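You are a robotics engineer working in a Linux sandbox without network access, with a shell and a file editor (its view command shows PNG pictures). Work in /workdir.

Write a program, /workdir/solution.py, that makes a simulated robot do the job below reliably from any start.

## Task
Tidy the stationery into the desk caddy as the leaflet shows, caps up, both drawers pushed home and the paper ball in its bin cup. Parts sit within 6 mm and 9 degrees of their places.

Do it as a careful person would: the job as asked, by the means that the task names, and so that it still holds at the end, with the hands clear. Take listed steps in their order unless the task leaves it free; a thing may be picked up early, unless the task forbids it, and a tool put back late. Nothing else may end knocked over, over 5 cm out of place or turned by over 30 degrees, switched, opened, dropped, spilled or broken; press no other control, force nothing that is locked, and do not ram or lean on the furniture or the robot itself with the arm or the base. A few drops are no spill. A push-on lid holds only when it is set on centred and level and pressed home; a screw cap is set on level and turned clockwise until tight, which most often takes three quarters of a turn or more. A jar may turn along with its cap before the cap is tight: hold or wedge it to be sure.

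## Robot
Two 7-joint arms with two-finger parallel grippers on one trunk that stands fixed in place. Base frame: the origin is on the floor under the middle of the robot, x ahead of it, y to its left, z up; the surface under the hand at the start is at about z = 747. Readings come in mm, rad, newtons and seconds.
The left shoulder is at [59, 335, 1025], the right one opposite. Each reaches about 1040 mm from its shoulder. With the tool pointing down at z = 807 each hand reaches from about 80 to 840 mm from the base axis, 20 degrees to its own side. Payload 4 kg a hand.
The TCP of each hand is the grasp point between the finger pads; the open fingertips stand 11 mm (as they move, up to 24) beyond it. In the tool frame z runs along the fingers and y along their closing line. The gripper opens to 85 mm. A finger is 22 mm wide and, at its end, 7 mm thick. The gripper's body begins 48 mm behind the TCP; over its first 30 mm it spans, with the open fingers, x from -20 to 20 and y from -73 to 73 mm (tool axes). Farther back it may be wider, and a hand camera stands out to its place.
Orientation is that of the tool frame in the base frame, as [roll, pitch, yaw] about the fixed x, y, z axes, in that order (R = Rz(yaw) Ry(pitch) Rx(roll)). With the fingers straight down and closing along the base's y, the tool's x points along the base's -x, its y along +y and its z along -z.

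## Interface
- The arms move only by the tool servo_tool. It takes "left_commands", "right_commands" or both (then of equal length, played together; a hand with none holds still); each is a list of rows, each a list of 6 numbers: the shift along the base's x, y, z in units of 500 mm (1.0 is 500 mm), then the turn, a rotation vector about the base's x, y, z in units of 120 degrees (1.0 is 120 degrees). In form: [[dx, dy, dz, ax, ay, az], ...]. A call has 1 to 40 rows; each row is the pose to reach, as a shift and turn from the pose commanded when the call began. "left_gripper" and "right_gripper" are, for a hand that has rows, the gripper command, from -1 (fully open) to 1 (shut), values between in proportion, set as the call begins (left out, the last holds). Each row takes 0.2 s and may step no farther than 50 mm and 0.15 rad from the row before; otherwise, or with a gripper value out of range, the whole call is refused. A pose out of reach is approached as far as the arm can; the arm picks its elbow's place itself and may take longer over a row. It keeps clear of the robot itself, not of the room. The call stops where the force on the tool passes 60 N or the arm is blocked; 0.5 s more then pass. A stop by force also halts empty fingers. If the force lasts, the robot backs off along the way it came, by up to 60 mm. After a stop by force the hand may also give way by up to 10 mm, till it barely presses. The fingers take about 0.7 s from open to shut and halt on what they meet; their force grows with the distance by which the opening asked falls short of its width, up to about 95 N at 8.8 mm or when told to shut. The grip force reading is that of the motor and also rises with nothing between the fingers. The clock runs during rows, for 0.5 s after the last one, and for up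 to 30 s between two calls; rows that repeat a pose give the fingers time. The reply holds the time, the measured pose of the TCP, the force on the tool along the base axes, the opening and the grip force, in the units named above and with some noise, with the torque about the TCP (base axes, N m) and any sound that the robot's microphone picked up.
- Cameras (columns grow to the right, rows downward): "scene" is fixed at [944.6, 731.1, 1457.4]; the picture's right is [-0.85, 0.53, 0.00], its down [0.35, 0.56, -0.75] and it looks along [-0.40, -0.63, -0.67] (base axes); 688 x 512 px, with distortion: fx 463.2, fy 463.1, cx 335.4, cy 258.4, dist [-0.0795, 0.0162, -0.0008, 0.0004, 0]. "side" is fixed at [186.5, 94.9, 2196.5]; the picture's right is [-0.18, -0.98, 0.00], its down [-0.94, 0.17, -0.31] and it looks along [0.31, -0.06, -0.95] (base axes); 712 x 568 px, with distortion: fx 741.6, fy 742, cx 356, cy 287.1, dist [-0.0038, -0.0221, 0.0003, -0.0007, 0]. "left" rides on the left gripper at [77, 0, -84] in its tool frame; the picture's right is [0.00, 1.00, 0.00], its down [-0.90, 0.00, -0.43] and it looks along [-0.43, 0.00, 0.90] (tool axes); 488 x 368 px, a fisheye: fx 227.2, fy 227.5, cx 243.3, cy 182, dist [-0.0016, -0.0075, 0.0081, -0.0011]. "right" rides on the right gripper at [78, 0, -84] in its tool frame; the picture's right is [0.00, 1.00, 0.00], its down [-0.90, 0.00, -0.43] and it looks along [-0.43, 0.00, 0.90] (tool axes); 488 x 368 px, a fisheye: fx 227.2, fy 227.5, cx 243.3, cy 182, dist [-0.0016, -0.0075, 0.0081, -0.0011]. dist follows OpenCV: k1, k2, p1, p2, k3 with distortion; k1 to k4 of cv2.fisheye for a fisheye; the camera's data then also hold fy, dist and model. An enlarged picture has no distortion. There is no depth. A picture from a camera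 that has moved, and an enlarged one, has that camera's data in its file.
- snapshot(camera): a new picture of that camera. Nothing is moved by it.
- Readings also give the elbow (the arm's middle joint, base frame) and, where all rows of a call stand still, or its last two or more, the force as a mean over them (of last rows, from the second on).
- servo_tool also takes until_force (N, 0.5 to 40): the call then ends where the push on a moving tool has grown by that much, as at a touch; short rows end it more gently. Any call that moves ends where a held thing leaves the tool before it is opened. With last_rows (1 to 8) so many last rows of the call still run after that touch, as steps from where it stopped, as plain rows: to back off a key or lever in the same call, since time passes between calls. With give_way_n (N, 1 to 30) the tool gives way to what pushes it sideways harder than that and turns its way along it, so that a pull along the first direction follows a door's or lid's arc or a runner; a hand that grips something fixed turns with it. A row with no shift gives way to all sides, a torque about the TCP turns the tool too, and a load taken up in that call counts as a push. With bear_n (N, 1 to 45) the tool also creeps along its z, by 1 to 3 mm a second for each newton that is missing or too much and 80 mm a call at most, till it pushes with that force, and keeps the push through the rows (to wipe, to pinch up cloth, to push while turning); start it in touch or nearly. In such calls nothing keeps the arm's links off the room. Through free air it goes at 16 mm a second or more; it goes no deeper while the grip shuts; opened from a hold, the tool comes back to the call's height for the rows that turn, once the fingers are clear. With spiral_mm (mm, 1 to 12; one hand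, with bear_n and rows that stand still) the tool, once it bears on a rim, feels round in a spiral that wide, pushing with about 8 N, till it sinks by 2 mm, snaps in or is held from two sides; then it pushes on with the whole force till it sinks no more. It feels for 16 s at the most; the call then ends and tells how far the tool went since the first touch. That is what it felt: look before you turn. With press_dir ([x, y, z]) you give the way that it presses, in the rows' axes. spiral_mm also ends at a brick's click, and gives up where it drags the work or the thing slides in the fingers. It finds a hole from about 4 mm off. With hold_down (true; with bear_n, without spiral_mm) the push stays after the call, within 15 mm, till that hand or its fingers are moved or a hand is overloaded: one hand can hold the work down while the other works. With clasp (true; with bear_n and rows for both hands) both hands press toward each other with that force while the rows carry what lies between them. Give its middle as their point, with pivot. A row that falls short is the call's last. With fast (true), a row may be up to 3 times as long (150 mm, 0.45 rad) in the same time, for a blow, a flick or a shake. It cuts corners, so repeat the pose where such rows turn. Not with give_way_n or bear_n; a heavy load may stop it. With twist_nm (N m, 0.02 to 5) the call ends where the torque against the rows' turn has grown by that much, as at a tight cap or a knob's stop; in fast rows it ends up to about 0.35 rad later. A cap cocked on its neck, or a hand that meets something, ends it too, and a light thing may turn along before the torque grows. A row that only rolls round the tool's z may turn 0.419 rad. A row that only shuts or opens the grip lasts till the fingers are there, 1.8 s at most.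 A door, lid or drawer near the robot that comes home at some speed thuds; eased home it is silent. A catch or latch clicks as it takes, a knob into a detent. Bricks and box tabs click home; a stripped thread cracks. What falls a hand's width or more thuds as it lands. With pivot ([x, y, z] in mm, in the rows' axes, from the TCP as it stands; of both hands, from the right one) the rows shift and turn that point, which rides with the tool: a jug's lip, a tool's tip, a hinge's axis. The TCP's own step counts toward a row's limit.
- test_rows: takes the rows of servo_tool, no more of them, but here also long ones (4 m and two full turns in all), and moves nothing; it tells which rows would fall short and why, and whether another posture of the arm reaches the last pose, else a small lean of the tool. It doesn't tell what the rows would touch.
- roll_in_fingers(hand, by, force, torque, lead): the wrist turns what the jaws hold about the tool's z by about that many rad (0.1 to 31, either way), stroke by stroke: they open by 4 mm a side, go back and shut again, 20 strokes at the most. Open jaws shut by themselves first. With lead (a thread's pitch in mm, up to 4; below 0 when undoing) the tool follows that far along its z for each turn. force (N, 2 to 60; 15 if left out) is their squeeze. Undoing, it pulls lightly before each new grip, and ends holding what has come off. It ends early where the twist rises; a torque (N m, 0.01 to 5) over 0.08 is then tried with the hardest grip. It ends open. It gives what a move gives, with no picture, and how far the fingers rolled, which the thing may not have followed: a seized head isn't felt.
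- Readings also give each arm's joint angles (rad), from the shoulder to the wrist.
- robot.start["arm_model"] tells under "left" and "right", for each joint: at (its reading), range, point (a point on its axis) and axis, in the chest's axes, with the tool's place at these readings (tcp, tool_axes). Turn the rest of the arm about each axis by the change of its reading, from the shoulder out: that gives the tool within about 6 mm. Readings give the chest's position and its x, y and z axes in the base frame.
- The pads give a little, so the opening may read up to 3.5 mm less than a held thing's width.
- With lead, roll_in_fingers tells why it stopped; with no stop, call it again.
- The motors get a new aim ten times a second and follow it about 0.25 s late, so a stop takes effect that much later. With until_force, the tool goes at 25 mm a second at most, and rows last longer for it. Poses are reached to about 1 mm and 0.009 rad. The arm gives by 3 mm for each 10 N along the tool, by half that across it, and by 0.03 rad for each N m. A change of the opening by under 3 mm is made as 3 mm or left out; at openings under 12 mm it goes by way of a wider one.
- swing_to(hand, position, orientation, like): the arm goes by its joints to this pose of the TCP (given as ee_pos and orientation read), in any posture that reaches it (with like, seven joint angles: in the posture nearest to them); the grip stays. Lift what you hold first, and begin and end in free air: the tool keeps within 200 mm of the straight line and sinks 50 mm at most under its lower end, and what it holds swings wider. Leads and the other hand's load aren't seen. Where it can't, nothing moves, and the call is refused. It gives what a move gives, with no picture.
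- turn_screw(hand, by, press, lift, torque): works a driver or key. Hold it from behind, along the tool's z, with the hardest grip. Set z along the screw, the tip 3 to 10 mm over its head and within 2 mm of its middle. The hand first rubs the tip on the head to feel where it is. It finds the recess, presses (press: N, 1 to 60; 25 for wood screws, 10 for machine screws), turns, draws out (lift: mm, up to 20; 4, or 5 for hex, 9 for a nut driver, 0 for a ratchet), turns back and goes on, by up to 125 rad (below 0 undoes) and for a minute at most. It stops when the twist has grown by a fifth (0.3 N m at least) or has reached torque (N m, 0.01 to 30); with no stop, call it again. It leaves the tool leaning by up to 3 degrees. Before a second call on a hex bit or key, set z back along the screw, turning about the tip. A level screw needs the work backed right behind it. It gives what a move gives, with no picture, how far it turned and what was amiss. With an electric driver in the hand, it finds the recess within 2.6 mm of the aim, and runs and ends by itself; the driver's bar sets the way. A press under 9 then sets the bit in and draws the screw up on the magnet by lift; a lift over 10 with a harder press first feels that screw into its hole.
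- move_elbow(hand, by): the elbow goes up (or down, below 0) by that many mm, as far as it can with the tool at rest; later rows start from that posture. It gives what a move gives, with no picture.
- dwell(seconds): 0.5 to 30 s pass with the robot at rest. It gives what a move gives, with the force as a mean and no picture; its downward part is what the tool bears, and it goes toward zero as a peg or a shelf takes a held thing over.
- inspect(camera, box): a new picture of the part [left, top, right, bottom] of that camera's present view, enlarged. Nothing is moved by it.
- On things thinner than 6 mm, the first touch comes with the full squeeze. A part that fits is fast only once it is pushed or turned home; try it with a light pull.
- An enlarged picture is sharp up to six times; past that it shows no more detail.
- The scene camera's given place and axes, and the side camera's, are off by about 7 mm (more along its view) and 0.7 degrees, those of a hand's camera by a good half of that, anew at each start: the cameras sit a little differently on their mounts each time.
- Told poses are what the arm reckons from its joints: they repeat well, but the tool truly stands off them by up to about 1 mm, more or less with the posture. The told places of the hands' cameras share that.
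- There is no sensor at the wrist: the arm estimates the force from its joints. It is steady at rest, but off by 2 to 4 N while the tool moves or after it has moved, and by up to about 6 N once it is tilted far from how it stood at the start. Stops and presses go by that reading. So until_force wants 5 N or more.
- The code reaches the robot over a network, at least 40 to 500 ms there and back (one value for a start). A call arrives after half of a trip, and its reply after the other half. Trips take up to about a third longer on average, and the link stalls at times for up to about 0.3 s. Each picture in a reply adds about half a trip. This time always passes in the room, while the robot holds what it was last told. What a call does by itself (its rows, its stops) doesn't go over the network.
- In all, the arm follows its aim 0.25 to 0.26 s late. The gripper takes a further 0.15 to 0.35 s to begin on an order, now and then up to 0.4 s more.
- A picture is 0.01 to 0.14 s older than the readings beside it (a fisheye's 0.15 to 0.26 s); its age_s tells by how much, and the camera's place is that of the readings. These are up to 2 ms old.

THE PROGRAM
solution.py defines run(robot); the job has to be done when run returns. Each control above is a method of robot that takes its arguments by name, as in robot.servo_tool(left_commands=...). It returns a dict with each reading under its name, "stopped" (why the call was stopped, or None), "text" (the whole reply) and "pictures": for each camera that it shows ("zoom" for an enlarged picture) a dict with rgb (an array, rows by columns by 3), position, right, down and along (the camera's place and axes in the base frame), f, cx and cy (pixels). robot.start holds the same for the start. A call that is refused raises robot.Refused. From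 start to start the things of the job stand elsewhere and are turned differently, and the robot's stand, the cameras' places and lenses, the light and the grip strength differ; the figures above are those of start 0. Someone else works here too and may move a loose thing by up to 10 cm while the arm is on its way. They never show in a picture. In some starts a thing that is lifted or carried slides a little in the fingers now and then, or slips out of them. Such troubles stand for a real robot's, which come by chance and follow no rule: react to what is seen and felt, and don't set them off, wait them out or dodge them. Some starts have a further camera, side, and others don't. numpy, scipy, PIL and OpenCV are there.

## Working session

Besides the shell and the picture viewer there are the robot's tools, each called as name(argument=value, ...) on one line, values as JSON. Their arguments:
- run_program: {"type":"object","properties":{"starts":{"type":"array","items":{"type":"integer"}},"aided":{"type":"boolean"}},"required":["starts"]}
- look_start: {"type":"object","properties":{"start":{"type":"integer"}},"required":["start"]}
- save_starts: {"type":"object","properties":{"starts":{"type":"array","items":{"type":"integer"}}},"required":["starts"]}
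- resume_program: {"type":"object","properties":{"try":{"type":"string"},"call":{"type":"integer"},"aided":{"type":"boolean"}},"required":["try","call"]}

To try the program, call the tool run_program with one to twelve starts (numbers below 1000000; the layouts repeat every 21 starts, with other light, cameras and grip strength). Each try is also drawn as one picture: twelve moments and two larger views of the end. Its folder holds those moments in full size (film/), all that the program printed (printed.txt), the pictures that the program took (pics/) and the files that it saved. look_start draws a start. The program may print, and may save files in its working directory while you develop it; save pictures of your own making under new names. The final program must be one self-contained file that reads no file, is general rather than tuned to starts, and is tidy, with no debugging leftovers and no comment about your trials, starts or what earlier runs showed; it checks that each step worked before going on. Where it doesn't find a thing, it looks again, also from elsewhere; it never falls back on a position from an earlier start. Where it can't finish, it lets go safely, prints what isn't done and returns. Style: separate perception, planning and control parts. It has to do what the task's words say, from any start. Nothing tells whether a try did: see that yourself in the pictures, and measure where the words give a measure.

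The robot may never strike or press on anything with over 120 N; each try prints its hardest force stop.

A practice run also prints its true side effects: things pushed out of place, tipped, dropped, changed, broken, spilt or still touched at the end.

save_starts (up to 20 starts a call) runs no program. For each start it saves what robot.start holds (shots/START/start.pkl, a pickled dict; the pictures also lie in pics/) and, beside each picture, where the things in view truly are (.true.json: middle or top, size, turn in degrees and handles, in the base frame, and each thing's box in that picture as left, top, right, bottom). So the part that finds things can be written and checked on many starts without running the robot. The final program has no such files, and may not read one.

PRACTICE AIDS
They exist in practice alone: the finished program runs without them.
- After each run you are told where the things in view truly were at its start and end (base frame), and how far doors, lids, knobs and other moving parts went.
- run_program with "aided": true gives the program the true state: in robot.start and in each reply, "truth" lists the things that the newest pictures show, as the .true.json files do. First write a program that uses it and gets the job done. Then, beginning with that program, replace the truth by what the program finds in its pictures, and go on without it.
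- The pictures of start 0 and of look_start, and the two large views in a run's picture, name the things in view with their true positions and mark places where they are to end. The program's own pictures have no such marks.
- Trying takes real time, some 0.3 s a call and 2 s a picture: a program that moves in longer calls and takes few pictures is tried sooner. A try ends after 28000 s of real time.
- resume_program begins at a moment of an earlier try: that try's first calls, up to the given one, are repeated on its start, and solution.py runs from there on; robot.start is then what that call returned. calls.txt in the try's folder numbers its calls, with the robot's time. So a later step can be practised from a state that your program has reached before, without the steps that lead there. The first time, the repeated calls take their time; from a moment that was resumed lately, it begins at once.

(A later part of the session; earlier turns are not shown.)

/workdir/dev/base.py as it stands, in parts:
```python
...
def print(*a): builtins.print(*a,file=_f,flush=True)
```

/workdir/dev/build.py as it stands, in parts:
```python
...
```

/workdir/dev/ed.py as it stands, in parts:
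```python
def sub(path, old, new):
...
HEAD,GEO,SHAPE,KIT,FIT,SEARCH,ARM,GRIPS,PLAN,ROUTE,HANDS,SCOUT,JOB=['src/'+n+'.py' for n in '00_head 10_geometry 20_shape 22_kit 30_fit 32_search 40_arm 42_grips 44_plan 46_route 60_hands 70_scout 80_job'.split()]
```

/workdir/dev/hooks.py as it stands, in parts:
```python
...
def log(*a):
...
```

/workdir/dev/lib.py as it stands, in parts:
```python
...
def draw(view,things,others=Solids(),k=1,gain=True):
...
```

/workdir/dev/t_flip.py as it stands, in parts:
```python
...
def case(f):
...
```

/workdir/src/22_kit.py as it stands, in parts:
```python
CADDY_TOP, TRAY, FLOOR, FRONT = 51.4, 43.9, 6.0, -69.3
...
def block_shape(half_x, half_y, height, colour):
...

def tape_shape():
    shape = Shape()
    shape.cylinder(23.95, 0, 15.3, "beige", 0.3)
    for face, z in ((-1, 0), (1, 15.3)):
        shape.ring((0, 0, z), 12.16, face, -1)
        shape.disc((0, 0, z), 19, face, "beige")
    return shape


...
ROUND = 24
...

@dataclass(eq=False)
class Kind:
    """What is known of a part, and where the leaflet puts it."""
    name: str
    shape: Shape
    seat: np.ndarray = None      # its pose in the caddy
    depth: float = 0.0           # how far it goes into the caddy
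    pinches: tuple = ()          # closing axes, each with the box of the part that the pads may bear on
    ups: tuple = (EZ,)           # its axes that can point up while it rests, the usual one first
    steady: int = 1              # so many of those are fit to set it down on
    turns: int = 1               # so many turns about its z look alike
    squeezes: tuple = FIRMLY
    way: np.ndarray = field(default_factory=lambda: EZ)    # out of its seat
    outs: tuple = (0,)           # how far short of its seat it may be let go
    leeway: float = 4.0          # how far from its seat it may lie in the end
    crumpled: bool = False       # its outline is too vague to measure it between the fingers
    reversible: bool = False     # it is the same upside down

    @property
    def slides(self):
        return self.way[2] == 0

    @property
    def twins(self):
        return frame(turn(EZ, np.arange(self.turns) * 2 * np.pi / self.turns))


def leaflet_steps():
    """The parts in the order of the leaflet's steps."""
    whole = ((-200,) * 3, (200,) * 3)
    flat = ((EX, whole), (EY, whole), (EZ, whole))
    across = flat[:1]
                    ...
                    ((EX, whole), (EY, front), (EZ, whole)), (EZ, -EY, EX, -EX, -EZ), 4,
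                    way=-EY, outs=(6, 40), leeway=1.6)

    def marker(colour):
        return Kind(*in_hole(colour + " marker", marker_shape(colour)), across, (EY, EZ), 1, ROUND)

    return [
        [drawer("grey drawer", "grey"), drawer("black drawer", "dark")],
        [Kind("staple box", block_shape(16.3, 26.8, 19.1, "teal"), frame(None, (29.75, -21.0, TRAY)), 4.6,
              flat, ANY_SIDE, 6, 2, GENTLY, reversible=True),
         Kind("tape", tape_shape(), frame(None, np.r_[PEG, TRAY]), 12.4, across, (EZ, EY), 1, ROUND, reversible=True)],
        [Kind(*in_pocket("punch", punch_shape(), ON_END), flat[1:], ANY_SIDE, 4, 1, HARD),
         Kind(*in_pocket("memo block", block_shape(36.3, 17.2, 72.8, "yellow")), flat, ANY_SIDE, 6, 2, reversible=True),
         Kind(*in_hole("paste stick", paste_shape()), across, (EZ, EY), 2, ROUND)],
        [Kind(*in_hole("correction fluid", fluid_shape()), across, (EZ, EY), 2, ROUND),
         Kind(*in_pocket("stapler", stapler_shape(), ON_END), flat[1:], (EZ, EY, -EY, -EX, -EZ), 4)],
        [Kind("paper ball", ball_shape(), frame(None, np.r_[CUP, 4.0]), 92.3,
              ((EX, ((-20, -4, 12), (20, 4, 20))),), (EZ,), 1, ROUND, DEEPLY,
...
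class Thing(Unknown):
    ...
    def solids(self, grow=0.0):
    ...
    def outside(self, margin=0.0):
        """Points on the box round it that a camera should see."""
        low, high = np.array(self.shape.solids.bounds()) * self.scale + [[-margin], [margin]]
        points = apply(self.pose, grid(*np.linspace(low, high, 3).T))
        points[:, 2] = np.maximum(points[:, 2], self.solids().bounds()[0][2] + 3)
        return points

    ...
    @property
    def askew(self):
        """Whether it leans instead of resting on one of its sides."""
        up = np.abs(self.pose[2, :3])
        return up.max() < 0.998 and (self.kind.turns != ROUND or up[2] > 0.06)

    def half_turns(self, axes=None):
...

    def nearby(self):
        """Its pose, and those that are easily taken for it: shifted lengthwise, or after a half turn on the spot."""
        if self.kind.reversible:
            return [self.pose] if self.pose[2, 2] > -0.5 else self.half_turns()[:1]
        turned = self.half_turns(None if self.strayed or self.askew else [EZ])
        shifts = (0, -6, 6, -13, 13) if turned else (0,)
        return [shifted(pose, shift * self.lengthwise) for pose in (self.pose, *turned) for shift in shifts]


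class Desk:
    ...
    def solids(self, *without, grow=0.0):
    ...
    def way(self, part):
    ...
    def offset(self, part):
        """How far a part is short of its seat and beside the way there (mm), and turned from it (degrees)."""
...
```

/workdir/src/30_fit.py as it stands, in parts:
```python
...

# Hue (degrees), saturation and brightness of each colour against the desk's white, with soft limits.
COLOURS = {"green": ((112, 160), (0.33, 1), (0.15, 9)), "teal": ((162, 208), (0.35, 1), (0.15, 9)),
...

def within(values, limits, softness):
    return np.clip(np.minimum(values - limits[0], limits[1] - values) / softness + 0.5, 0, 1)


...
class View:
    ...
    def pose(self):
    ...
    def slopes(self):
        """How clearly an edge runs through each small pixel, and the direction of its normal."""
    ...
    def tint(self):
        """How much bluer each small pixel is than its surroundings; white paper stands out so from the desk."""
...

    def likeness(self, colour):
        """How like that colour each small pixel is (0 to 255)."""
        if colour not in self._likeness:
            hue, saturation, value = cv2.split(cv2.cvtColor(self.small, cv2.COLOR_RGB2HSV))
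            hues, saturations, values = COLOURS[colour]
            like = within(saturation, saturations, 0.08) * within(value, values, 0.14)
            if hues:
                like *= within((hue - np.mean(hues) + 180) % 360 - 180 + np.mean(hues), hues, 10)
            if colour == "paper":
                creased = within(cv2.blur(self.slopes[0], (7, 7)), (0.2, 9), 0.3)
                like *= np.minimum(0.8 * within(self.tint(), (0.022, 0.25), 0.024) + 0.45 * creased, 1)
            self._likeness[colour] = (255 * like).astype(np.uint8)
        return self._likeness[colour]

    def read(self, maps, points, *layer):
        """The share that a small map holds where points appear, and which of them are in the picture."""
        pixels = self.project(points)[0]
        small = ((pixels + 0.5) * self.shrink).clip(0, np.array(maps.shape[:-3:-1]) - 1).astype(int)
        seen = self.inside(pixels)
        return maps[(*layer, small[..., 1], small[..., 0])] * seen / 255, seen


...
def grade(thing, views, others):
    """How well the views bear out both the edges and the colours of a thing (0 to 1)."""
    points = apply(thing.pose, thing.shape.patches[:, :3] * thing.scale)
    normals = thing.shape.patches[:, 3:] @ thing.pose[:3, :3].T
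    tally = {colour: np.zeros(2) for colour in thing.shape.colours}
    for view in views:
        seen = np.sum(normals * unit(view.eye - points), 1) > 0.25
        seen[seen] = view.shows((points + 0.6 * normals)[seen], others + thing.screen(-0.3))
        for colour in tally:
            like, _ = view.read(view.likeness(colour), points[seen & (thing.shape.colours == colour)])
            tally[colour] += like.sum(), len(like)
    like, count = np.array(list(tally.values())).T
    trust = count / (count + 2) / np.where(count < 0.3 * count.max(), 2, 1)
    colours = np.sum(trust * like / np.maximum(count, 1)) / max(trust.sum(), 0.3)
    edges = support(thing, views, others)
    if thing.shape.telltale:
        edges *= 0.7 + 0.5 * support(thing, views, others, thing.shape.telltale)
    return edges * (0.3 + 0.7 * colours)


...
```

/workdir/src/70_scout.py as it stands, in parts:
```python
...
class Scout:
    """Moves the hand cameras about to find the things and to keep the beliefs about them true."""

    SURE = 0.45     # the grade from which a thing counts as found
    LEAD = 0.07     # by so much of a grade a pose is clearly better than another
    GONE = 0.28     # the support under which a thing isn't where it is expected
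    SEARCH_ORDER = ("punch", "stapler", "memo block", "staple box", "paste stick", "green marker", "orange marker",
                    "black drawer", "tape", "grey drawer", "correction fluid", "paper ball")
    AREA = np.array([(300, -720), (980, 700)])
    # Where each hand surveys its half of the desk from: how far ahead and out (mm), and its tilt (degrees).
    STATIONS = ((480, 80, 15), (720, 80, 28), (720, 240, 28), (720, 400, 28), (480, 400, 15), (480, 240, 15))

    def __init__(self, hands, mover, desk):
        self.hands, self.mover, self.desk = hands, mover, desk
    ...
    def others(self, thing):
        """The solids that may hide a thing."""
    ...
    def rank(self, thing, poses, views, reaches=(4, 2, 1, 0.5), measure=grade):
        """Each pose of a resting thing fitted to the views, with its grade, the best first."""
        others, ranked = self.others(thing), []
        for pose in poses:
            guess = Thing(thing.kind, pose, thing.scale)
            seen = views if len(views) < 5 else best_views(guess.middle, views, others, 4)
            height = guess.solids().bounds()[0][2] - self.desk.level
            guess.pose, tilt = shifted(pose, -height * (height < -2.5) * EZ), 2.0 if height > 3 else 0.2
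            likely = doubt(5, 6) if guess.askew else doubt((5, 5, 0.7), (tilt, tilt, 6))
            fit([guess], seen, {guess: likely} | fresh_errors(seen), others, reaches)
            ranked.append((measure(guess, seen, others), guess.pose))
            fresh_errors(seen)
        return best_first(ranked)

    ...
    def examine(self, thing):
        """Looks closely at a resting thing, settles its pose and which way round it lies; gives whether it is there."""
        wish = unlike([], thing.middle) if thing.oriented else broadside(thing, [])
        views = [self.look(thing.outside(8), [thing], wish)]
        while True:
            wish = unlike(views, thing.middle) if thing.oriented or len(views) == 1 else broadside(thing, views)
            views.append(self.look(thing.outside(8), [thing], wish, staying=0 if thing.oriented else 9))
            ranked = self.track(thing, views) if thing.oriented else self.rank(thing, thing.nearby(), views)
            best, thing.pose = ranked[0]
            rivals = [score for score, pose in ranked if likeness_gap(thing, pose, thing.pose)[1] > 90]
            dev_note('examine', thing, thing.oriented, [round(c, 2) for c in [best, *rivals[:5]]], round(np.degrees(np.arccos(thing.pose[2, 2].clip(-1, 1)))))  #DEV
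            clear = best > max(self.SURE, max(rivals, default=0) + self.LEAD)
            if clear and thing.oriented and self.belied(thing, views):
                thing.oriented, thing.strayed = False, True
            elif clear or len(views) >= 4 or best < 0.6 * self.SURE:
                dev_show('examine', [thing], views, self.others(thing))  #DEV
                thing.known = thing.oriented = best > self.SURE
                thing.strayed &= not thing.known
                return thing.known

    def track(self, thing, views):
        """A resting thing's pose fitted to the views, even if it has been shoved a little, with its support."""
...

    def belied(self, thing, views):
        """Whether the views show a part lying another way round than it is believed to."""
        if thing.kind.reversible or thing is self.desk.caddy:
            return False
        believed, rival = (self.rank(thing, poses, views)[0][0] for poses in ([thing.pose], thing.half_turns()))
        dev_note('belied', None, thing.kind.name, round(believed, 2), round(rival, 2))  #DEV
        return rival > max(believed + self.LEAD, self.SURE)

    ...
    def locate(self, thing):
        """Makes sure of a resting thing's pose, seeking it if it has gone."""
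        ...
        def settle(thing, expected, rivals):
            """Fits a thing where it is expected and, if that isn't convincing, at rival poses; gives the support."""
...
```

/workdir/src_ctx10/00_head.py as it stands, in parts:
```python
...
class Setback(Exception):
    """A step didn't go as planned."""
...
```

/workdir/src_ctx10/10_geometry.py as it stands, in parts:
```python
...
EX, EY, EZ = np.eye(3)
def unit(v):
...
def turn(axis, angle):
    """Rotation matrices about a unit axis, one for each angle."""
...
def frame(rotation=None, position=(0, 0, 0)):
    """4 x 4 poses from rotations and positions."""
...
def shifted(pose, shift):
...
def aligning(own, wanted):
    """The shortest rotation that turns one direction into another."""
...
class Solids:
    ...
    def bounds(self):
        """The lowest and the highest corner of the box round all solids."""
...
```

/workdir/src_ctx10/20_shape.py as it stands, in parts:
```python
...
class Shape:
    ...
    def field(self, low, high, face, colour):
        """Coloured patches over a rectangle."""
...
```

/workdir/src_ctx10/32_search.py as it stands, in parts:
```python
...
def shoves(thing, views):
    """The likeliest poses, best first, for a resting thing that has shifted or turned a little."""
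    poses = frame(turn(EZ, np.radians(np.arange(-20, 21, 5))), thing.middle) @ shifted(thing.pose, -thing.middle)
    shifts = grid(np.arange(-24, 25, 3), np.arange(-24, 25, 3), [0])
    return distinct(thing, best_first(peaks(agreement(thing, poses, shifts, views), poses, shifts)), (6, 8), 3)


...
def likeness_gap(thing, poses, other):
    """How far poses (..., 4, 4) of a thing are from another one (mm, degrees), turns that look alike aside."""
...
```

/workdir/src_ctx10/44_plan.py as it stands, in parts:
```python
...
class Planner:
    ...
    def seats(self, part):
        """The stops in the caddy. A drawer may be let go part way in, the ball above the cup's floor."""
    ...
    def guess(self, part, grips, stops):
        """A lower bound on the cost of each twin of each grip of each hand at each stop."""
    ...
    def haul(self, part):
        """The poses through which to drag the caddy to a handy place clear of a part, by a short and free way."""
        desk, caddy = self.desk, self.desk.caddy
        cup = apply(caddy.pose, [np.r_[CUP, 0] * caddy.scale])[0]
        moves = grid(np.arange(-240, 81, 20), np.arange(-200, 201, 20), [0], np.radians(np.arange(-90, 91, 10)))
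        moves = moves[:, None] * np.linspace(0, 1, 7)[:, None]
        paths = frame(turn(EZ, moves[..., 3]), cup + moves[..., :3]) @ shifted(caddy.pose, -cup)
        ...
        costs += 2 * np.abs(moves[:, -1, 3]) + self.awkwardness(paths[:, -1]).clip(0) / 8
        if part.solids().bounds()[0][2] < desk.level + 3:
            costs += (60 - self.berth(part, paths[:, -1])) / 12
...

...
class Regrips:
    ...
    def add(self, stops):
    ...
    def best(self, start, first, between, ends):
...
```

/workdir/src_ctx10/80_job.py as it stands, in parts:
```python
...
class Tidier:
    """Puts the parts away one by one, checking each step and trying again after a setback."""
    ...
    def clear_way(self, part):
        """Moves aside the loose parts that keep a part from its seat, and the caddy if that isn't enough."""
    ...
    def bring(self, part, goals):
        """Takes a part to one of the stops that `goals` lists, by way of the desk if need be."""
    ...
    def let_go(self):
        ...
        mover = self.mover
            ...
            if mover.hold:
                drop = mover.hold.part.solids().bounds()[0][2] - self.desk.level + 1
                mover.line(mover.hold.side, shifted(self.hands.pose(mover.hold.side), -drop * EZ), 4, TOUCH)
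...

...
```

View /workdir/my/a.png

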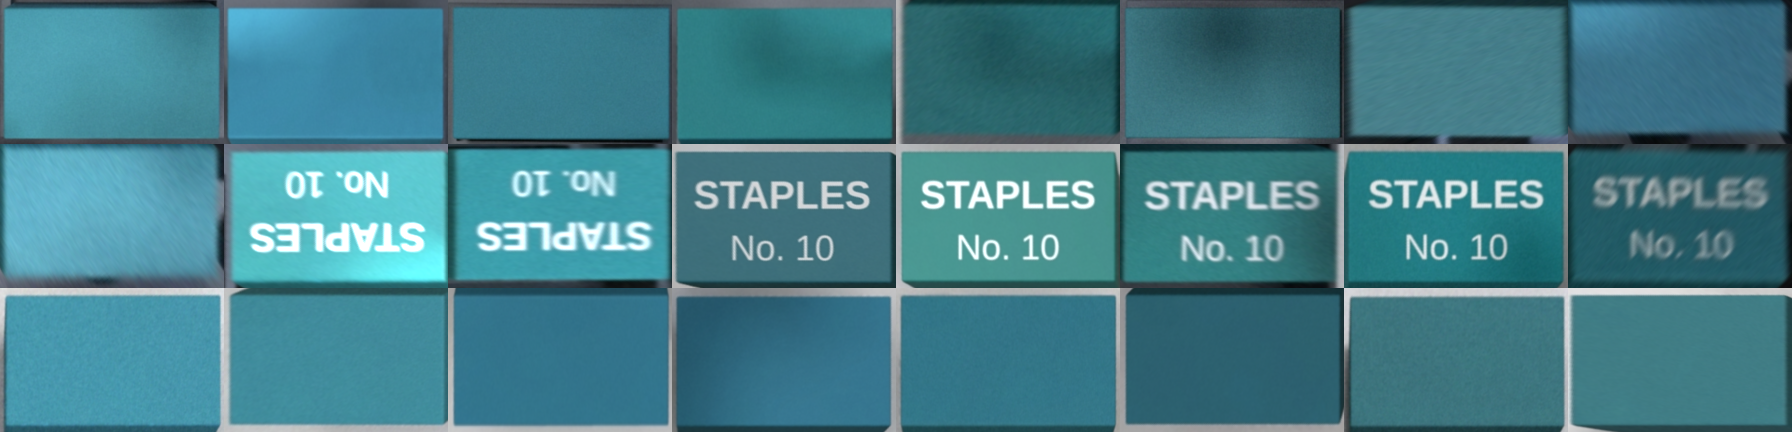

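```bash
cd /workdir && cat > /tmp/e4.py <<'EOF'
exec(open('/workdir/dev/ed.py').read())
s=open(FIT).read(); a=s.index('# Hue (degrees)'); b=s.index('def within(')
open(FIT,'w').write(s[:a]+'''@dataclass
class Colour:
    """Soft limits on how a surface looks against the desk's white."""
    hue: tuple               # degrees; None for any
    saturation: tuple
    brightness: tuple
    busyness: tuple = None   # the share of edges round a pixel
    strictness: int = 1      # the higher, the more a few patches of another colour count against it


COLOURS = {"green": Colour((112, 160), (0.33, 1), (0.15, 9)),
           "teal": Colour((162, 208), (0.35, 1), (0.15, 9)),
           "printed teal": Colour((150, 220), (0.05, 1), (0.15, 9), (0.2, 9)),
           "blank teal": Colour((150, 220), (0.2, 1), (0.15, 9), (-1, 0.2)),
           "blue": Colour((220, 255), (0.33, 1), (0.15, 9)),
           "pink": Colour((-48, 0), (0.22, 0.55), (0.3, 9)),
           "pink collar": Colour((-70, 30), (0.18, 1), (0.1, 9), strictness=3),
           "red": Colour((-22, 15), (0.42, 1), (0.15, 9)),
           "red hinge": Colour((-25, 20), (0.3, 1), (0.18, 9)),
           "orange": Colour((10, 36), (0.5, 1), (0.3, 9)),
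           "yellow": Colour((41, 70), (0.38, 1), (0.25, 9)),
           "beige": Colour((24, 62), (0.13, 0.38), (0.3, 9)),
           "dark": Colour(None, (-1, 0.33), (-1, 0.58)),
           "pale": Colour(None, (-1, 0.16), (0.55, 9)),
           "grey": Colour(None, (-1, 0.18), (0.36, 9)),
           "paper": Colour(None, (-1, 0.2), (0.45, 9)),
           "band": Colour(None, (-1, 0.36), (-1, 0.48)),
           "steel": Colour(None, (-1, 0.27), (0.1, 9))}


'''+s[b:])
s=open(FIT).read(); a=s.index('    def likeness(self, colour):'); b=s.index('    def read(self, maps')
open(FIT,'w').write(s[:a]+'''    def busy(self, limits):
        """How well the share of edges round each small pixel keeps within the limits."""
        return within(cv2.blur(self.slopes[0], (7, 7)), limits, 0.3)

    def likeness(self, name):
        """How like the colour of that name each small pixel is (0 to 255)."""
        if name not in self._likeness:
            hue, saturation, brightness = cv2.split(cv2.cvtColor(self.small, cv2.COLOR_RGB2HSV))
            colour = COLOURS[name]
            like = within(saturation, colour.saturation, 0.08) * within(brightness, colour.brightness, 0.14)
            if colour.hue:
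                like *= within((hue - np.mean(colour.hue) + 180) % 360 - 180 + np.mean(colour.hue), colour.hue, 10)
            if colour.busyness:
                like *= self.busy(colour.busyness)
            if name == "paper":
                like *= np.minimum(0.8 * within(self.tint(), (0.022, 0.25), 0.024) + 0.45 * self.busy((0.2, 9)), 1)
            self._likeness[name] = (255 * like).astype(np.uint8)
        return self._likeness[name]

'''+s[b:])
sub(FIT,'''    colours = np.sum(trust * like / np.maximum(count, 1)) / max(trust.sum(), 0.3)
''','''    shares = (like / np.maximum(count, 1)) ** [COLOURS[colour].strictness for colour in tally]
    colours = np.sum(trust * shares) / max(trust.sum(), 0.3)
''')
sub(KIT,'''def tape_shape():''','''def staples_shape():
    """Only its top is printed."""
    shape = block_shape(16.3, 26.8, 19.1, "teal")
    shape.field((-14, -12, 19.1), (14, 12, 19.1), EZ, "printed teal")
    shape.field((-11, -15, 0), (11, 15, 0), -EZ, "blank teal")
    return shape


def tape_shape():''')
sub(KIT,'''        [Kind("staple box", block_shape(16.3, 26.8, 19.1, "teal"), frame(None, (29.75, -21.0, TRAY)), 4.6,
              flat, ANY_SIDE, 6, 2, GENTLY, reversible=True),''','''        [Kind("staple box", staples_shape(), frame(None, (29.75, -21.0, TRAY)), 4.6, flat, ANY_SIDE, 6, 2, GENTLY),''')
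sub(KIT,'''    def askew(self):
        """Whether it leans instead of resting on one of its sides."""
        up = np.abs(self.pose[2, :3])
        return up.max() < 0.998 and (self.kind.turns != ROUND or up[2] > 0.06)
''','''    def lean(self):
        """By how many degrees it is off resting on one of its sides."""
        up = np.abs(self.pose[2, :3])
        return np.degrees(np.arccos(min(max(*up, np.hypot(*up[:2]) * (self.kind.turns == ROUND)), 1)))

    @property
    def askew(self):
        return self.lean > 3.5
''')
sub(SCOUT,'''            guess.pose, tilt = shifted(pose, -height * (height < -2.5) * EZ), 2.0 if height > 3 else 0.2
''','''            guess.pose, tilt = shifted(pose, -height * (height < -2.5) * EZ), max(2 * (height > 3), guess.lean, 0.2)
''')
sub(SCOUT,'if clear and thing.oriented and self.belied','if clear and not thing.strayed and self.belied')
EOF
python3 /tmp/e4.py; rm flip/box_seat_044*; export OMP_NUM_THREADS=1; (python3 dev/t_flip.py box_desk box_seat box_fell > /tmp/f1.txt 2>&1 &  python3 dev/t_flip.py stick_desk stick_seat stick_fell punch_fell stapler_fell > /tmp/f2.txt 2>&1; wait); cat /tmp/f1.txt /tmp/f2.txt | cut -c1-140 | awk 'NR%5!=0 && NR%5!=4'
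cat > /tmp/t5.py <<'EOF'
exec(open('/workdir/dev/t_flip.py').read().split("if __name__")[0])
rng=np.random.default_rng(1)
for f in sorted(glob.glob('/workdir/flip/st*_fell*')):
    S,t,V,c=case(f); p0=t.pose; t.strayed=True; out=[]
    for k in range(3):
        t.pose=p0; ax=np.cross(EZ,t.lengthwise) if k==0 else turn(EZ,rng.uniform(0,6.3))@EX
        t.pose=frame(turn(unit(ax),np.radians(3)),t.middle)@shifted(p0,-t.middle)
        r=S.rank(t,t.nearby(),V[:2]); t.pose=r[0][1]; out.append(f'{r[0][0]:.2f}/{max(s for s,p in r if likeness_gap(t,p,t.pose)[1]>90):.2f} lean {t.lean:.1f} off {likeness_gap(t,t.pose,p0)[1]:.0f}')
    print(os.path.basename(f)[:24],out)
EOF
python3 /tmp/t5.py
```

```text
box_desk 49 margin pct [-0.01 -0.   -0.    0.  ] grade [0.81 0.83 0.88 0.91]
    0.83 [0.66 0.66 0.84] box_desk_037_start117_306.pkl sup 0.79 teal 0.95/84 printed teal 0.92/24 blank teal 0.00/0
    0.84 [0.57 0.57 0.85] box_desk_026_start73_326.pkl sup 0.71 teal 0.93/70 printed teal 0.88/24 blank teal 0.00/0
box_seat 43 margin pct [-0.01 -0.    0.    0.  ] grade [0.48 0.79 0.84 0.87]
    0.81 [0.56 0.56 0.82] box_seat_017_start79_566.pkl sup 0.66 teal 0.92/64 printed teal 0.92/24 blank teal 0.00/0
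    0.86 [0.57 0.57 0.87] box_seat_025_start78_472.pkl sup 0.69 teal 0.91/78 printed teal 0.97/24 blank teal 0.00/0
box_fell 5 margin pct [-0.05 -0.03 -0.    0.  ] grade [0.64 0.74 0.91 0.94]
    0.64 [0.53 0.53 0.68] box_fell_044_start131_200.pkl sup 0.23 teal 1.00/84 printed teal 0.00/0 blank teal 1.00/24
    0.91 [0.7  0.7  0.91] box_fell_044_start126_224.pkl sup 0.89 teal 1.00/92 printed teal 0.00/0 blank teal 1.00/24
stick_desk 44 margin pct [0.05 0.09 0.16 0.23] grade [0.72 0.74 0.8  0.86]
    0.81 [0.75] stick_desk_037_start115_556.pkl sup 0.72 pink 1.00/51 pink collar 1.00/14
    0.76 [0.71] stick_desk_031_start87_91.pkl sup 0.76 pink 0.93/64 pink collar 1.00/18
stick_seat 43 margin pct [-0.07 -0.03 -0.    0.01] grade [0.61 0.67 0.77 0.83]
    0.77 [0.83] stick_seat_031_start92_838.pkl sup 0.76 pink 1.00/44 pink collar 0.99/16
    0.76 [0.82] stick_seat_017_start63_651.pkl sup 0.81 pink 0.97/38 pink collar 1.00/11
stick_fell 5 margin pct [0.16 0.16 0.17 0.24] grade [0.74 0.74 0.79 0.81]
    0.8 [0.64] stick_fell_044_start128_671.pkl sup 0.81 pink 0.89/110 pink collar 0.97/44
    0.74 [0.57] stick_fell_044_start131_658.pkl sup 0.69 pink 0.93/99 pink collar 0.95/26
punch_fell 5 margin pct [0.09 0.1  0.18 0.21] grade [0.6  0.61 0.66 0.67]
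    0.63 [0.18 0.18 0.54] punch_fell_044_start126_400.pkl sup 0.59 blue 1.00/171 steel 1.00/6
    0.66 [0.2  0.19 0.55] punch_fell_044_start127_351.pkl sup 0.48 blue 1.00/143 steel 1.00/12
stapler_fell 4 margin pct [0.12 0.14 0.19 0.22] grade [0.65 0.66 0.7  0.74]
    0.68 [0.56 0.41 0.51] stapler_fell_044_start128_827.pkl sup 0.61 red 0.95/96 red hinge 1.00/8 steel 1.00/8
    0.65 [0.47 0.26 0.37] stapler_fell_044_start131_885.pkl sup 0.63 red 0.69/137 red hinge 1.00/20 steel 1.00/12
stapler_fell_044_start12 ['0.48/0.41 lean 5.2 off 5', '0.45/0.45 lean 5.1 off 6', '0.54/0.48 lean 2.1 off 178']
stapler_fell_044_start12 ['0.74/0.52 lean 1.2 off 1', '0.74/0.58 lean 1.1 off 1', '0.74/0.58 lean 1.1 off 1']
stapler_fell_044_start12 ['0.74/0.52 lean 0.2 off 0', '0.73/0.52 lean 0.3 off 0', '0.74/0.52 lean 0.2 off 0']
stapler_fell_044_start13 ['0.65/0.54 lean 0.4 off 0', '0.65/0.54 lean 0.5 off 0', '0.65/0.54 lean 0.4 off 0']
stick_fell_044_start126_ ['0.74/0.57 lean 0.1 off 0', '0.73/0.56 lean 0.2 off 0', '0.74/0.57 lean 0.1 off 0']
stick_fell_044_start127_ ['0.75/0.57 lean 0.6 off 1', '0.77/0.55 lean 0.1 off 0', '0.75/0.57 lean 0.5 off 1']
stick_fell_044_start128_ ['0.81/0.68 lean 0.4 off 0', '0.81/0.68 lean 0.0 off 0', '0.81/0.68 lean 0.4 off 0']
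stick_fell_044_start129_ ['0.76/0.67 lean 0.0 off 0', '0.80/0.63 lean 0.1 off 0', '0.80/0.63 lean 0.1 off 0']
stick_fell_044_start131_ ['0.72/0.61 lean 0.1 off 0', '0.73/0.61 lean 0.2 off 0', '0.73/0.60 lean 0.2 off 0']
```

```bash
cd /workdir && cat > /tmp/t6.py <<'EOF'
exec(open('/workdir/dev/t_flip.py').read().split("if __name__")[0])
f=sorted(glob.glob('/workdir/flip/stapler_fell*'))[0]
S,t,V,c=case(f); p0=t.pose; print(t.lean,t.middle,S.desk.level,t.solids().bounds()[0][2],grade(t,V,S.others(t)),p0[:3,:3])
ims=[draw(v,[t]) for v in V]
t.pose=frame(turn(unit(np.cross(EZ,t.lengthwise)),np.radians(3)),t.middle)@shifted(p0,-t.middle)
g,t.pose=S.rank(t,[t.pose],V)[0]; print(g,t.lean,t.middle)
ims+=[draw(v,[t]) for v in V]; print([unit(v.eye-t.middle) for v in V])
cv2.imwrite('/workdir/my/a.png',np.hstack([cv2.resize(i,(450,450)) for i in ims]))
EOF
OMP_NUM_THREADS=1 python3 /tmp/t6.py
```

```text
0.22302867048736225 [519.45 379.75 765.82] 757.1303915048021 755.0433529254267 0.32050316513579385 [[ 0.5   0.   -0.87]
 [-0.87 -0.   -0.5 ]
 [-0.    1.    0.  ]]
0.48434698790540226 5.171741386687905 [520.45 380.03 767.72]
[array([-0.44, -0.78,  0.44]), array([0.26, 0.17, 0.95])]
```

```bash
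cd /workdir && cat > /tmp/e5.py <<'EOF'
exec(open('/workdir/dev/ed.py').read())
s=open(KIT).read(); a=s.index('    def lean(self):'); b=s.index('    def nearby(self):')
open(KIT,'w').write(s[:a]+'''    def bottom(self):
        return self.solids().bounds()[0][2]

    @property
    def upward(self):
        """The direction of what would point up if it rested on the nearest of its sides."""
        up = self.pose[2, :3]
        lying = self.kind.turns == ROUND and abs(up[2]) < 0.7
        return self.pose[:3, :3] @ unit(up * ((1, 1, 0) if lying else np.abs(up) == np.abs(up).max()))

    @property
    def askew(self):
        return self.upward[2] < 0.998

    def turned(self, rotation):
        """Its pose after a turn on the spot."""
        return frame(rotation, self.middle) @ shifted(self.pose, -self.middle)

    def half_turns(self, axes=None):
        """Its other poses after a half turn about each of its own axes, or of the given ones."""
        poses = [self.turned(turn(axis, np.pi)) for axis in (self.pose[:3, :3].T if axes is None else axes)]
        return [pose for pose in poses if likeness_gap(self, pose, self.pose)[1] > 90]

'''+s[b:])
sub(KIT,'self.solids().bounds()[0][2] + 3)','self.bottom + 3)')
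sub(SEARCH,'poses = frame(turn(EZ, np.radians(np.arange(-20, 21, 5))), thing.middle) @ shifted(thing.pose, -thing.middle)','poses = thing.turned(turn(EZ, np.radians(np.arange(-20, 21, 5))))')
sub(PLAN,'part.solids().bounds()[0][2] < desk.level','part.bottom < desk.level')
sub(JOB,'mover.hold.part.solids().bounds()[0][2]','mover.hold.part.bottom')
sub(SCOUT,'''        others, ranked = self.others(thing), []
''','''        others, level, ranked = self.others(thing), self.desk.level, []
''')
sub(SCOUT,'''            height = guess.solids().bounds()[0][2] - self.desk.level
            guess.pose, tilt = shifted(pose, -height * (height < -2.5) * EZ), max(2 * (height > 3), guess.lean, 0.2)
''','''            raised = guess.bottom > level + 3
            if not (raised or guess.askew or thing is self.desk.caddy):
                guess.pose = guess.turned(aligning(guess.upward, EZ))
            if guess.bottom < level - 2.5:
                guess.pose = shifted(guess.pose, (level - guess.bottom) * EZ)
            tilt = 2.0 if raised else 0.2
''')
sub(SCOUT,'ranked = self.track(thing, views) if thing.oriented else self.rank(thing, thing.nearby(), views)','ranked = (self.track if thing.oriented else self.orient)(thing, views)')
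sub(SCOUT,'''    def belied(self''','''    def orient(self, thing, views):
        """Graded poses for the ways round that a resting thing may lie, all tried at the place that fits best."""
        thing.pose = self.rank(thing, thing.nearby(), views)[0][1]
        return self.rank(thing, thing.nearby(), views)

    def belied(self''')
EOF
python3 /tmp/e5.py; grep -n "def aligning" -A10 src/10_geometry.py; export OMP_NUM_THREADS=1; sed -i 's/S.rank(t,t.nearby(),V\[:2\])/S.orient(t,V[:2])/; s/ lean {t.lean:.1f}//; s/st\*_fell/*_fell/; s/@shifted(p0,-t.middle)/@shifted(p0,-t.middle+rng.normal(0,(2,2,.7)))/' /tmp/t5.py; time python3 /tmp/t5.py
```

```text
62:def aligning(own, wanted):
63-    """The shortest rotation that turns one direction into another."""
64-    return Rotation.align_vectors([wanted], [own])[0].as_matrix()
65-
66-
67-def grid(*ranges):
68-    """All combinations of the given coordinates, as rows."""
69-    return np.stack(np.meshgrid(*ranges, indexing="ij"), -1).reshape(-1, len(ranges)).astype(float)
70-
71-
72-class Solids:
box_fell_044_start126_22 ['0.91/0.70 off 0', '0.91/0.70 off 0', '0.91/0.70 off 0']
box_fell_044_start127_20 ['0.96/0.63 off 0', '0.96/0.63 off 0', '0.96/0.63 off 0']
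box_fell_044_start128_21 ['0.91/0.70 off 0', '0.91/0.70 off 0', '0.91/0.70 off 0']
box_fell_044_start129_22 ['0.91/0.61 off 0', '0.91/0.61 off 0', '0.91/0.61 off 0']
box_fell_044_start131_20 ['0.68/0.53 off 0', '0.68/0.53 off 0', '0.68/0.53 off 0']
punch_fell_044_start126_ ['0.63/0.55 off 0', '0.66/0.55 off 0', '0.65/0.55 off 0']
punch_fell_044_start127_ ['0.65/0.54 off 0', '0.66/0.54 off 0', '0.66/0.54 off 0']
punch_fell_044_start128_ ['0.65/0.48 off 0', '0.65/0.46 off 0', '0.65/0.46 off 0']
punch_fell_044_start129_ ['0.58/0.56 off 0', '0.57/0.56 off 0', '0.57/0.53 off 0']
punch_fell_044_start131_ ['0.67/0.45 off 0', '0.67/0.45 off 0', '0.67/0.45 off 0']
stapler_fell_044_start12 ['0.71/0.51 off 0', '0.71/0.51 off 0', '0.71/0.51 off 0']
stapler_fell_044_start12 ['0.70/0.56 off 0', '0.70/0.56 off 0', '0.70/0.56 off 0']
stapler_fell_044_start12 ['0.75/0.53 off 0', '0.75/0.53 off 0', '0.75/0.53 off 0']
stapler_fell_044_start13 ['0.65/0.47 off 0', '0.65/0.47 off 0', '0.65/0.47 off 0']
stick_fell_044_start126_ ['0.73/0.57 off 0', '0.73/0.57 off 0', '0.73/0.56 off 0']
stick_fell_044_start127_ ['0.77/0.53 off 0', '0.77/0.53 off 0', '0.77/0.55 off 0']
stick_fell_044_start128_ ['0.82/0.68 off 0', '0.82/0.68 off 0', '0.82/0.68 off 0']
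stick_fell_044_start129_ ['0.80/0.67 off 0', '0.79/0.66 off 0', '0.79/0.65 off 0']
stick_fell_044_start131_ ['0.73/0.60 off 0', '0.73/0.60 off 0', '0.73/0.60 off 0']
real	1m32.400s
user	1m31.554s
sys	0m0.111s
```

```bash
cd /workdir && cat > /tmp/e6.py <<'EOF'
exec(open('/workdir/dev/ed.py').read())
sub(SCOUT,'''    GONE = 0.28 ''','''    UPSET = 0.12    # and by so much it overturns what is believed
    GONE = 0.28 ''')
sub(SCOUT,'believed + self.LEAD','believed + self.UPSET')
EOF
python3 /tmp/e6.py; cat > dev/bel.sh <<'EOF'
# bel.sh NNN : the belied() checks closest to firing
grep -a -H " belied " /workdir/runs/$1*/log.txt | sed 's/.*start\([0-9]*\).log.txt:/\1 /' | awk '{print $NF-$(NF-1), $0}' | sort -gr | head -${2:-8}; grep -a -h " belied " /workdir/runs/$1*/log.txt | wc -l
EOF
sh dev/bel.sh 044; cat > dev/x_wrong.py <<'EOF'
# practice only: put parts in the wrong way round, to try the check afterwards
_W = set()
Tidier.TRIES, Tidier.ROUNDS, Tidier.PATIENCE = 5, 1, 4200.0
_old_put_away = Tidier.put_away
def _wrong_put_away(self, part):
    if part.kind.name in ('stapler', 'punch', 'paste stick', 'orange marker', 'staple box') and part not in _W:
        _W.add(part)
        self.scout.locate(part)
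        self.clear_way(part)
        part.pose = part.half_turns()[-1]
        self.bring(part, lambda: self.planner.seats(part))
        part.pose = shifted(part.pose, -self.desk.offset(part)[0] * self.desk.way(part))
        log('DROP wrong way', part.kind.name)
        self.scout.locate(part)
        if not self.desk.settle(part): raise Setback('seen wrong')
        log('DROP NOT SEEN WRONG'); return
    _old_put_away(self, part)
Tidier.put_away = _wrong_put_away
EOF
python3 dev/build.py "only=staple box,tape,punch,memo block,paste stick,correction fluid,stapler,orange marker" extra=dev/x_wrong.py
```

```text
0.03 127  733   1424 belied  paste stick 0.75 0.78 
0.02 126  825   1505 belied  paste stick 0.72 0.74 
0 131  772   1368 belied  paste stick 0.59 0.59 
0 128  741   1234 belied  paste stick 0.77 0.77 
-0.01 129  739   1236 belied  paste stick 0.77 0.76 
-0.04 129  665   1137 belied  paste stick 0.72 0.68 
-0.04 129  645   1107 belied  paste stick 0.59 0.55 
-0.06 127  903   1771 belied  stapler 0.65 0.59 
34
3080 lines
```

run_program(starts=[132,133,134,135], aided=true)

```text
start 132: the program ran to its end; ended at 2099 s after 1108 calls; force stops 0; side effects: none; picture: runs/045_start132/film.png
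truly, at the start (base frame, mm): desk caddy middle [694.0, -152.0, 805.0], turned 93.0 degrees; pocket punch middle [458.0, 88.0, 775.0], turned -175.0 degrees; pocket stapler middle [681.0, 190.0, 773.0], turned 96.0 degrees; memo block middle [757.0, -419.0, 794.0], turned -46.0 degrees; paste stick middle [814.0, -138.0, 804.0], turned -130.0 degrees; correction fluid middle [567.0, 280.0, 793.0], turned 125.0 degrees; board marker middle [481.0, -338.0, 768.0], turned -121.0 degrees; board marker middle [630.0, -482.0, 768.0], turned 79.0 degrees; sticky tape middle [724.0, 54.0, 766.0], turned 28.0 degrees; staple box middle [586.0, 409.0, 768.0], turned -5.0 degrees; clip drawer middle [619.0, 47.0, 775.0], turned 100.0 degrees; clip drawer middle [552.0, -85.0, 775.0], turned -152.0 degrees; paper ball middle [578.0, -209.0, 774.0], turned -101.0 degrees; desk caddy leaflet middle [860.0, 279.0, 885.0], turned -84.0 degrees
truly, at the end (base frame, mm): desk caddy middle [694.0, -152.0, 805.0], turned 93.0 degrees; pocket punch middle [654.0, -250.0, 812.0], turned -31.0 degrees; pocket stapler middle [692.0, -263.0, 810.0], turned -31.0 degrees; memo block middle [650.0, -180.0, 799.0], turned 93.0 degrees; paste stick middle [648.0, -125.0, 810.0], turned -26.0 degrees; correction fluid middle [742.0, -261.0, 799.0], turned 135.0 degrees; board marker middle [481.0, -338.0, 768.0], turned -121.0 degrees; board marker middle [692.0, -122.0, 826.0], turned -31.0 degrees; sticky tape middle [718.0, -219.0, 809.0], turned 72.0 degrees; staple box middle [716.0, -162.0, 811.0], turned 93.0 degrees; clip drawer middle [619.0, 47.0, 775.0], turned 100.0 degrees; clip drawer middle [552.0, -85.0, 775.0], turned -152.0 degrees; paper ball middle [578.0, -209.0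, 774.0], turned -101.0 degrees
truly, parts that move: end desk cable flap turns from 0 (shut) to 95 (open) degrees: -0 at the start, -0 to -0 on the way, -0 at the end

start 133: the program ran to its end; ended at 1872 s after 1186 calls; force stops 0; side effects: none; picture: runs/045_start133/film.png
truly, at the start (base frame, mm): desk caddy middle [655.0, -27.0, 790.0], turned -84.0 degrees; pocket punch middle [590.0, 467.0, 759.0], turned 127.0 degrees; pocket stapler middle [430.0, 311.0, 757.0], turned -146.0 degrees; memo block middle [689.0, -228.0, 778.0], turned 117.0 degrees; paste stick middle [777.0, -392.0, 788.0], turned 116.0 degrees; correction fluid middle [817.0, -21.0, 778.0], turned -6.0 degrees; board marker middle [552.0, -306.0, 752.0], turned -102.0 degrees; board marker middle [595.0, -377.0, 752.0], turned 100.0 degrees; sticky tape middle [722.0, 198.0, 750.0], turned -37.0 degrees; staple box middle [652.0, 317.0, 752.0], turned 159.0 degrees; clip drawer middle [607.0, 176.0, 759.0], turned -84.0 degrees; clip drawer middle [481.0, -116.0, 759.0], turned -142.0 degrees; paper ball middle [506.0, -218.0, 758.0], turned -82.0 degrees
truly, at the end (base frame, mm): desk caddy middle [655.0, -27.0, 790.0], turned -84.0 degrees; pocket punch middle [689.0, 74.0, 797.0], turned -175.0 degrees; pocket stapler middle [651.0, 87.0, 794.0], turned -175.0 degrees; memo block middle [698.0, 5.0, 784.0], turned -84.0 degrees; paste stick middle [702.0, -50.0, 794.0], turned 90.0 degrees; correction fluid middle [601.0, 80.0, 783.0], turned 79.0 degrees; board marker middle [552.0, -306.0, 752.0], turned -102.0 degrees; board marker middle [658.0, -56.0, 810.0], turned -156.0 degrees; sticky tape middle [627.0, 39.0, 793.0], turned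 -67.0 degrees; staple box middle [634.0, -17.0, 795.0], turned 96.0 degrees; clip drawer middle [607.0, 176.0, 759.0], turned -84.0 degrees; clip drawer middle [481.0, -116.0, 759.0], turned -142.0 degrees; paper ball middle [506.0, -218.0, 758.0], turned -82.0 degrees
truly, parts that move: end desk cable flap turns from 0 (shut) to 95 (open) degrees: -0 at the start, -0 to -0 on the way, -0 at the end

start 134: the program ran to its end; ended at 2337 s after 1214 calls; force stops 0; side effects: none; picture: runs/045_start134/film.png
truly, at the start (base frame, mm): desk caddy middle [651.0, 31.0, 795.0], turned 17.0 degrees; pocket punch middle [744.0, 348.0, 763.0], turned 93.0 degrees; pocket stapler middle [676.0, 241.0, 760.0], turned 109.0 degrees; memo block middle [465.0, -140.0, 783.0], turned 132.0 degrees; paste stick middle [680.0, -119.0, 794.0], turned -22.0 degrees; correction fluid middle [788.0, 179.0, 782.0], turned -76.0 degrees; board marker middle [591.0, -207.0, 754.0], turned -89.0 degrees; board marker middle [617.0, -298.0, 754.0], turned 96.0 degrees; sticky tape middle [680.0, 476.0, 753.0], turned 134.0 degrees; staple box middle [482.0, 378.0, 755.0], turned 38.0 degrees; clip drawer middle [567.0, 226.0, 762.0], turned -156.0 degrees; clip drawer middle [810.0, -156.0, 762.0], turned -64.0 degrees; paper ball middle [585.0, -133.0, 761.0], turned -77.0 degrees
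truly, at the end (base frame, mm): desk caddy middle [679.0, 71.0, 795.0], turned 19.0 degrees; pocket punch middle [787.0, 347.0, 763.0], turned 96.0 degrees; pocket stapler middle [562.0, 41.0, 799.0], turned -130.0 degrees; memo block middle [636.0, 108.0, 789.0], turned -161.0 degrees; paste stick middle [691.0, 126.0, 799.0], turned 91.0 degrees; correction fluid middle [580.0, -10.0, 788.0], turned -5.0 degrees; board marker middle [591.0, -207.0, 754.0], turned -89.0 degrees; board marker middle [710.0, 82.0, 816.0], turned -164.0 degrees; sticky tape middle [617.0, 27.0, 798.0], turned 112.0 degrees; staple box middle [673.0, 46.0, 800.0], turned 18.0 degrees; clip drawer middle [567.0, 226.0, 762.0], turned -156.0 degrees; clip drawer middle [810.0, -156.0, 762.0], turned -64.0 degrees; paper ball middle [585.0, -133.0, 761.0], turned -77.0 degrees
truly, parts that move: end desk cable flap turns from 0 (shut) to 95 (open) degrees: -0 at the start, -0 to -0 on the way, -0 at the end

start 135: the program ran to its end; ended at 4737 s after 2751 calls; force stops 0; side effects: none; picture: runs/045_start135/film.png
truly, at the start (base frame, mm): desk caddy middle [625.0, -93.0, 799.0], turned 16.0 degrees; pocket punch middle [680.0, 227.0, 767.0], turned -4.0 degrees; pocket stapler middle [457.0, 324.0, 764.0], turned -140.0 degrees; memo block middle [878.0, -177.0, 787.0], turned -43.0 degrees; paste stick middle [773.0, -252.0, 798.0], turned 44.0 degrees; correction fluid middle [733.0, 93.0, 786.0], turned -1.0 degrees; board marker middle [686.0, -340.0, 759.0], turned -96.0 degrees; board marker middle [653.0, -443.0, 759.0], turned 115.0 degrees; sticky tape middle [676.0, 359.0, 757.0], turned 88.0 degrees; staple box middle [433.0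, 198.0, 759.0], turned -53.0 degrees; clip drawer middle [622.0, 74.0, 767.0], turned -62.0 degrees; clip drawer middle [883.0, -477.0, 767.0], turned -51.0 degrees; paper ball middle [571.0, -272.0, 766.0], turned -90.0 degrees
truly, at the end (base frame, mm): desk caddy middle [625.0, -94.0, 799.0], turned 16.0 degrees; pocket punch middle [515.0, -74.0, 807.0], turned -108.0 degrees; pocket stapler middle [509.0, -117.0, 804.0], turned -108.0 degrees; memo block middle [585.0, -55.0, 793.0], turned -164.0 degrees; paste stick middle [641.0, -39.0, 804.0], turned 72.0 degrees; correction fluid middle [523.0, -168.0, 792.0], turned -13.0 degrees; board marker middle [686.0, -340.0, 759.0], turned -96.0 degrees; board marker middle [420.0, 140.0, 759.0], turned -31.0 degrees; sticky tape middle [562.0, -134.0, 803.0], turned 75.0 degrees; staple box middle [619.0, -118.0, 805.0], turned -164.0 degrees; clip drawer middle [622.0, 74.0, 767.0], turned -62.0 degrees; clip drawer middle [883.0, -477.0, 767.0], turned -51.0 degrees; paper ball middle [571.0, -272.0, 766.0], turned -90.0 degrees
truly, parts that move: end desk cable flap turns from 0 (shut) to 95 (open) degrees: -0 at the start, -0 to -0 on the way, -0 at the end
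```

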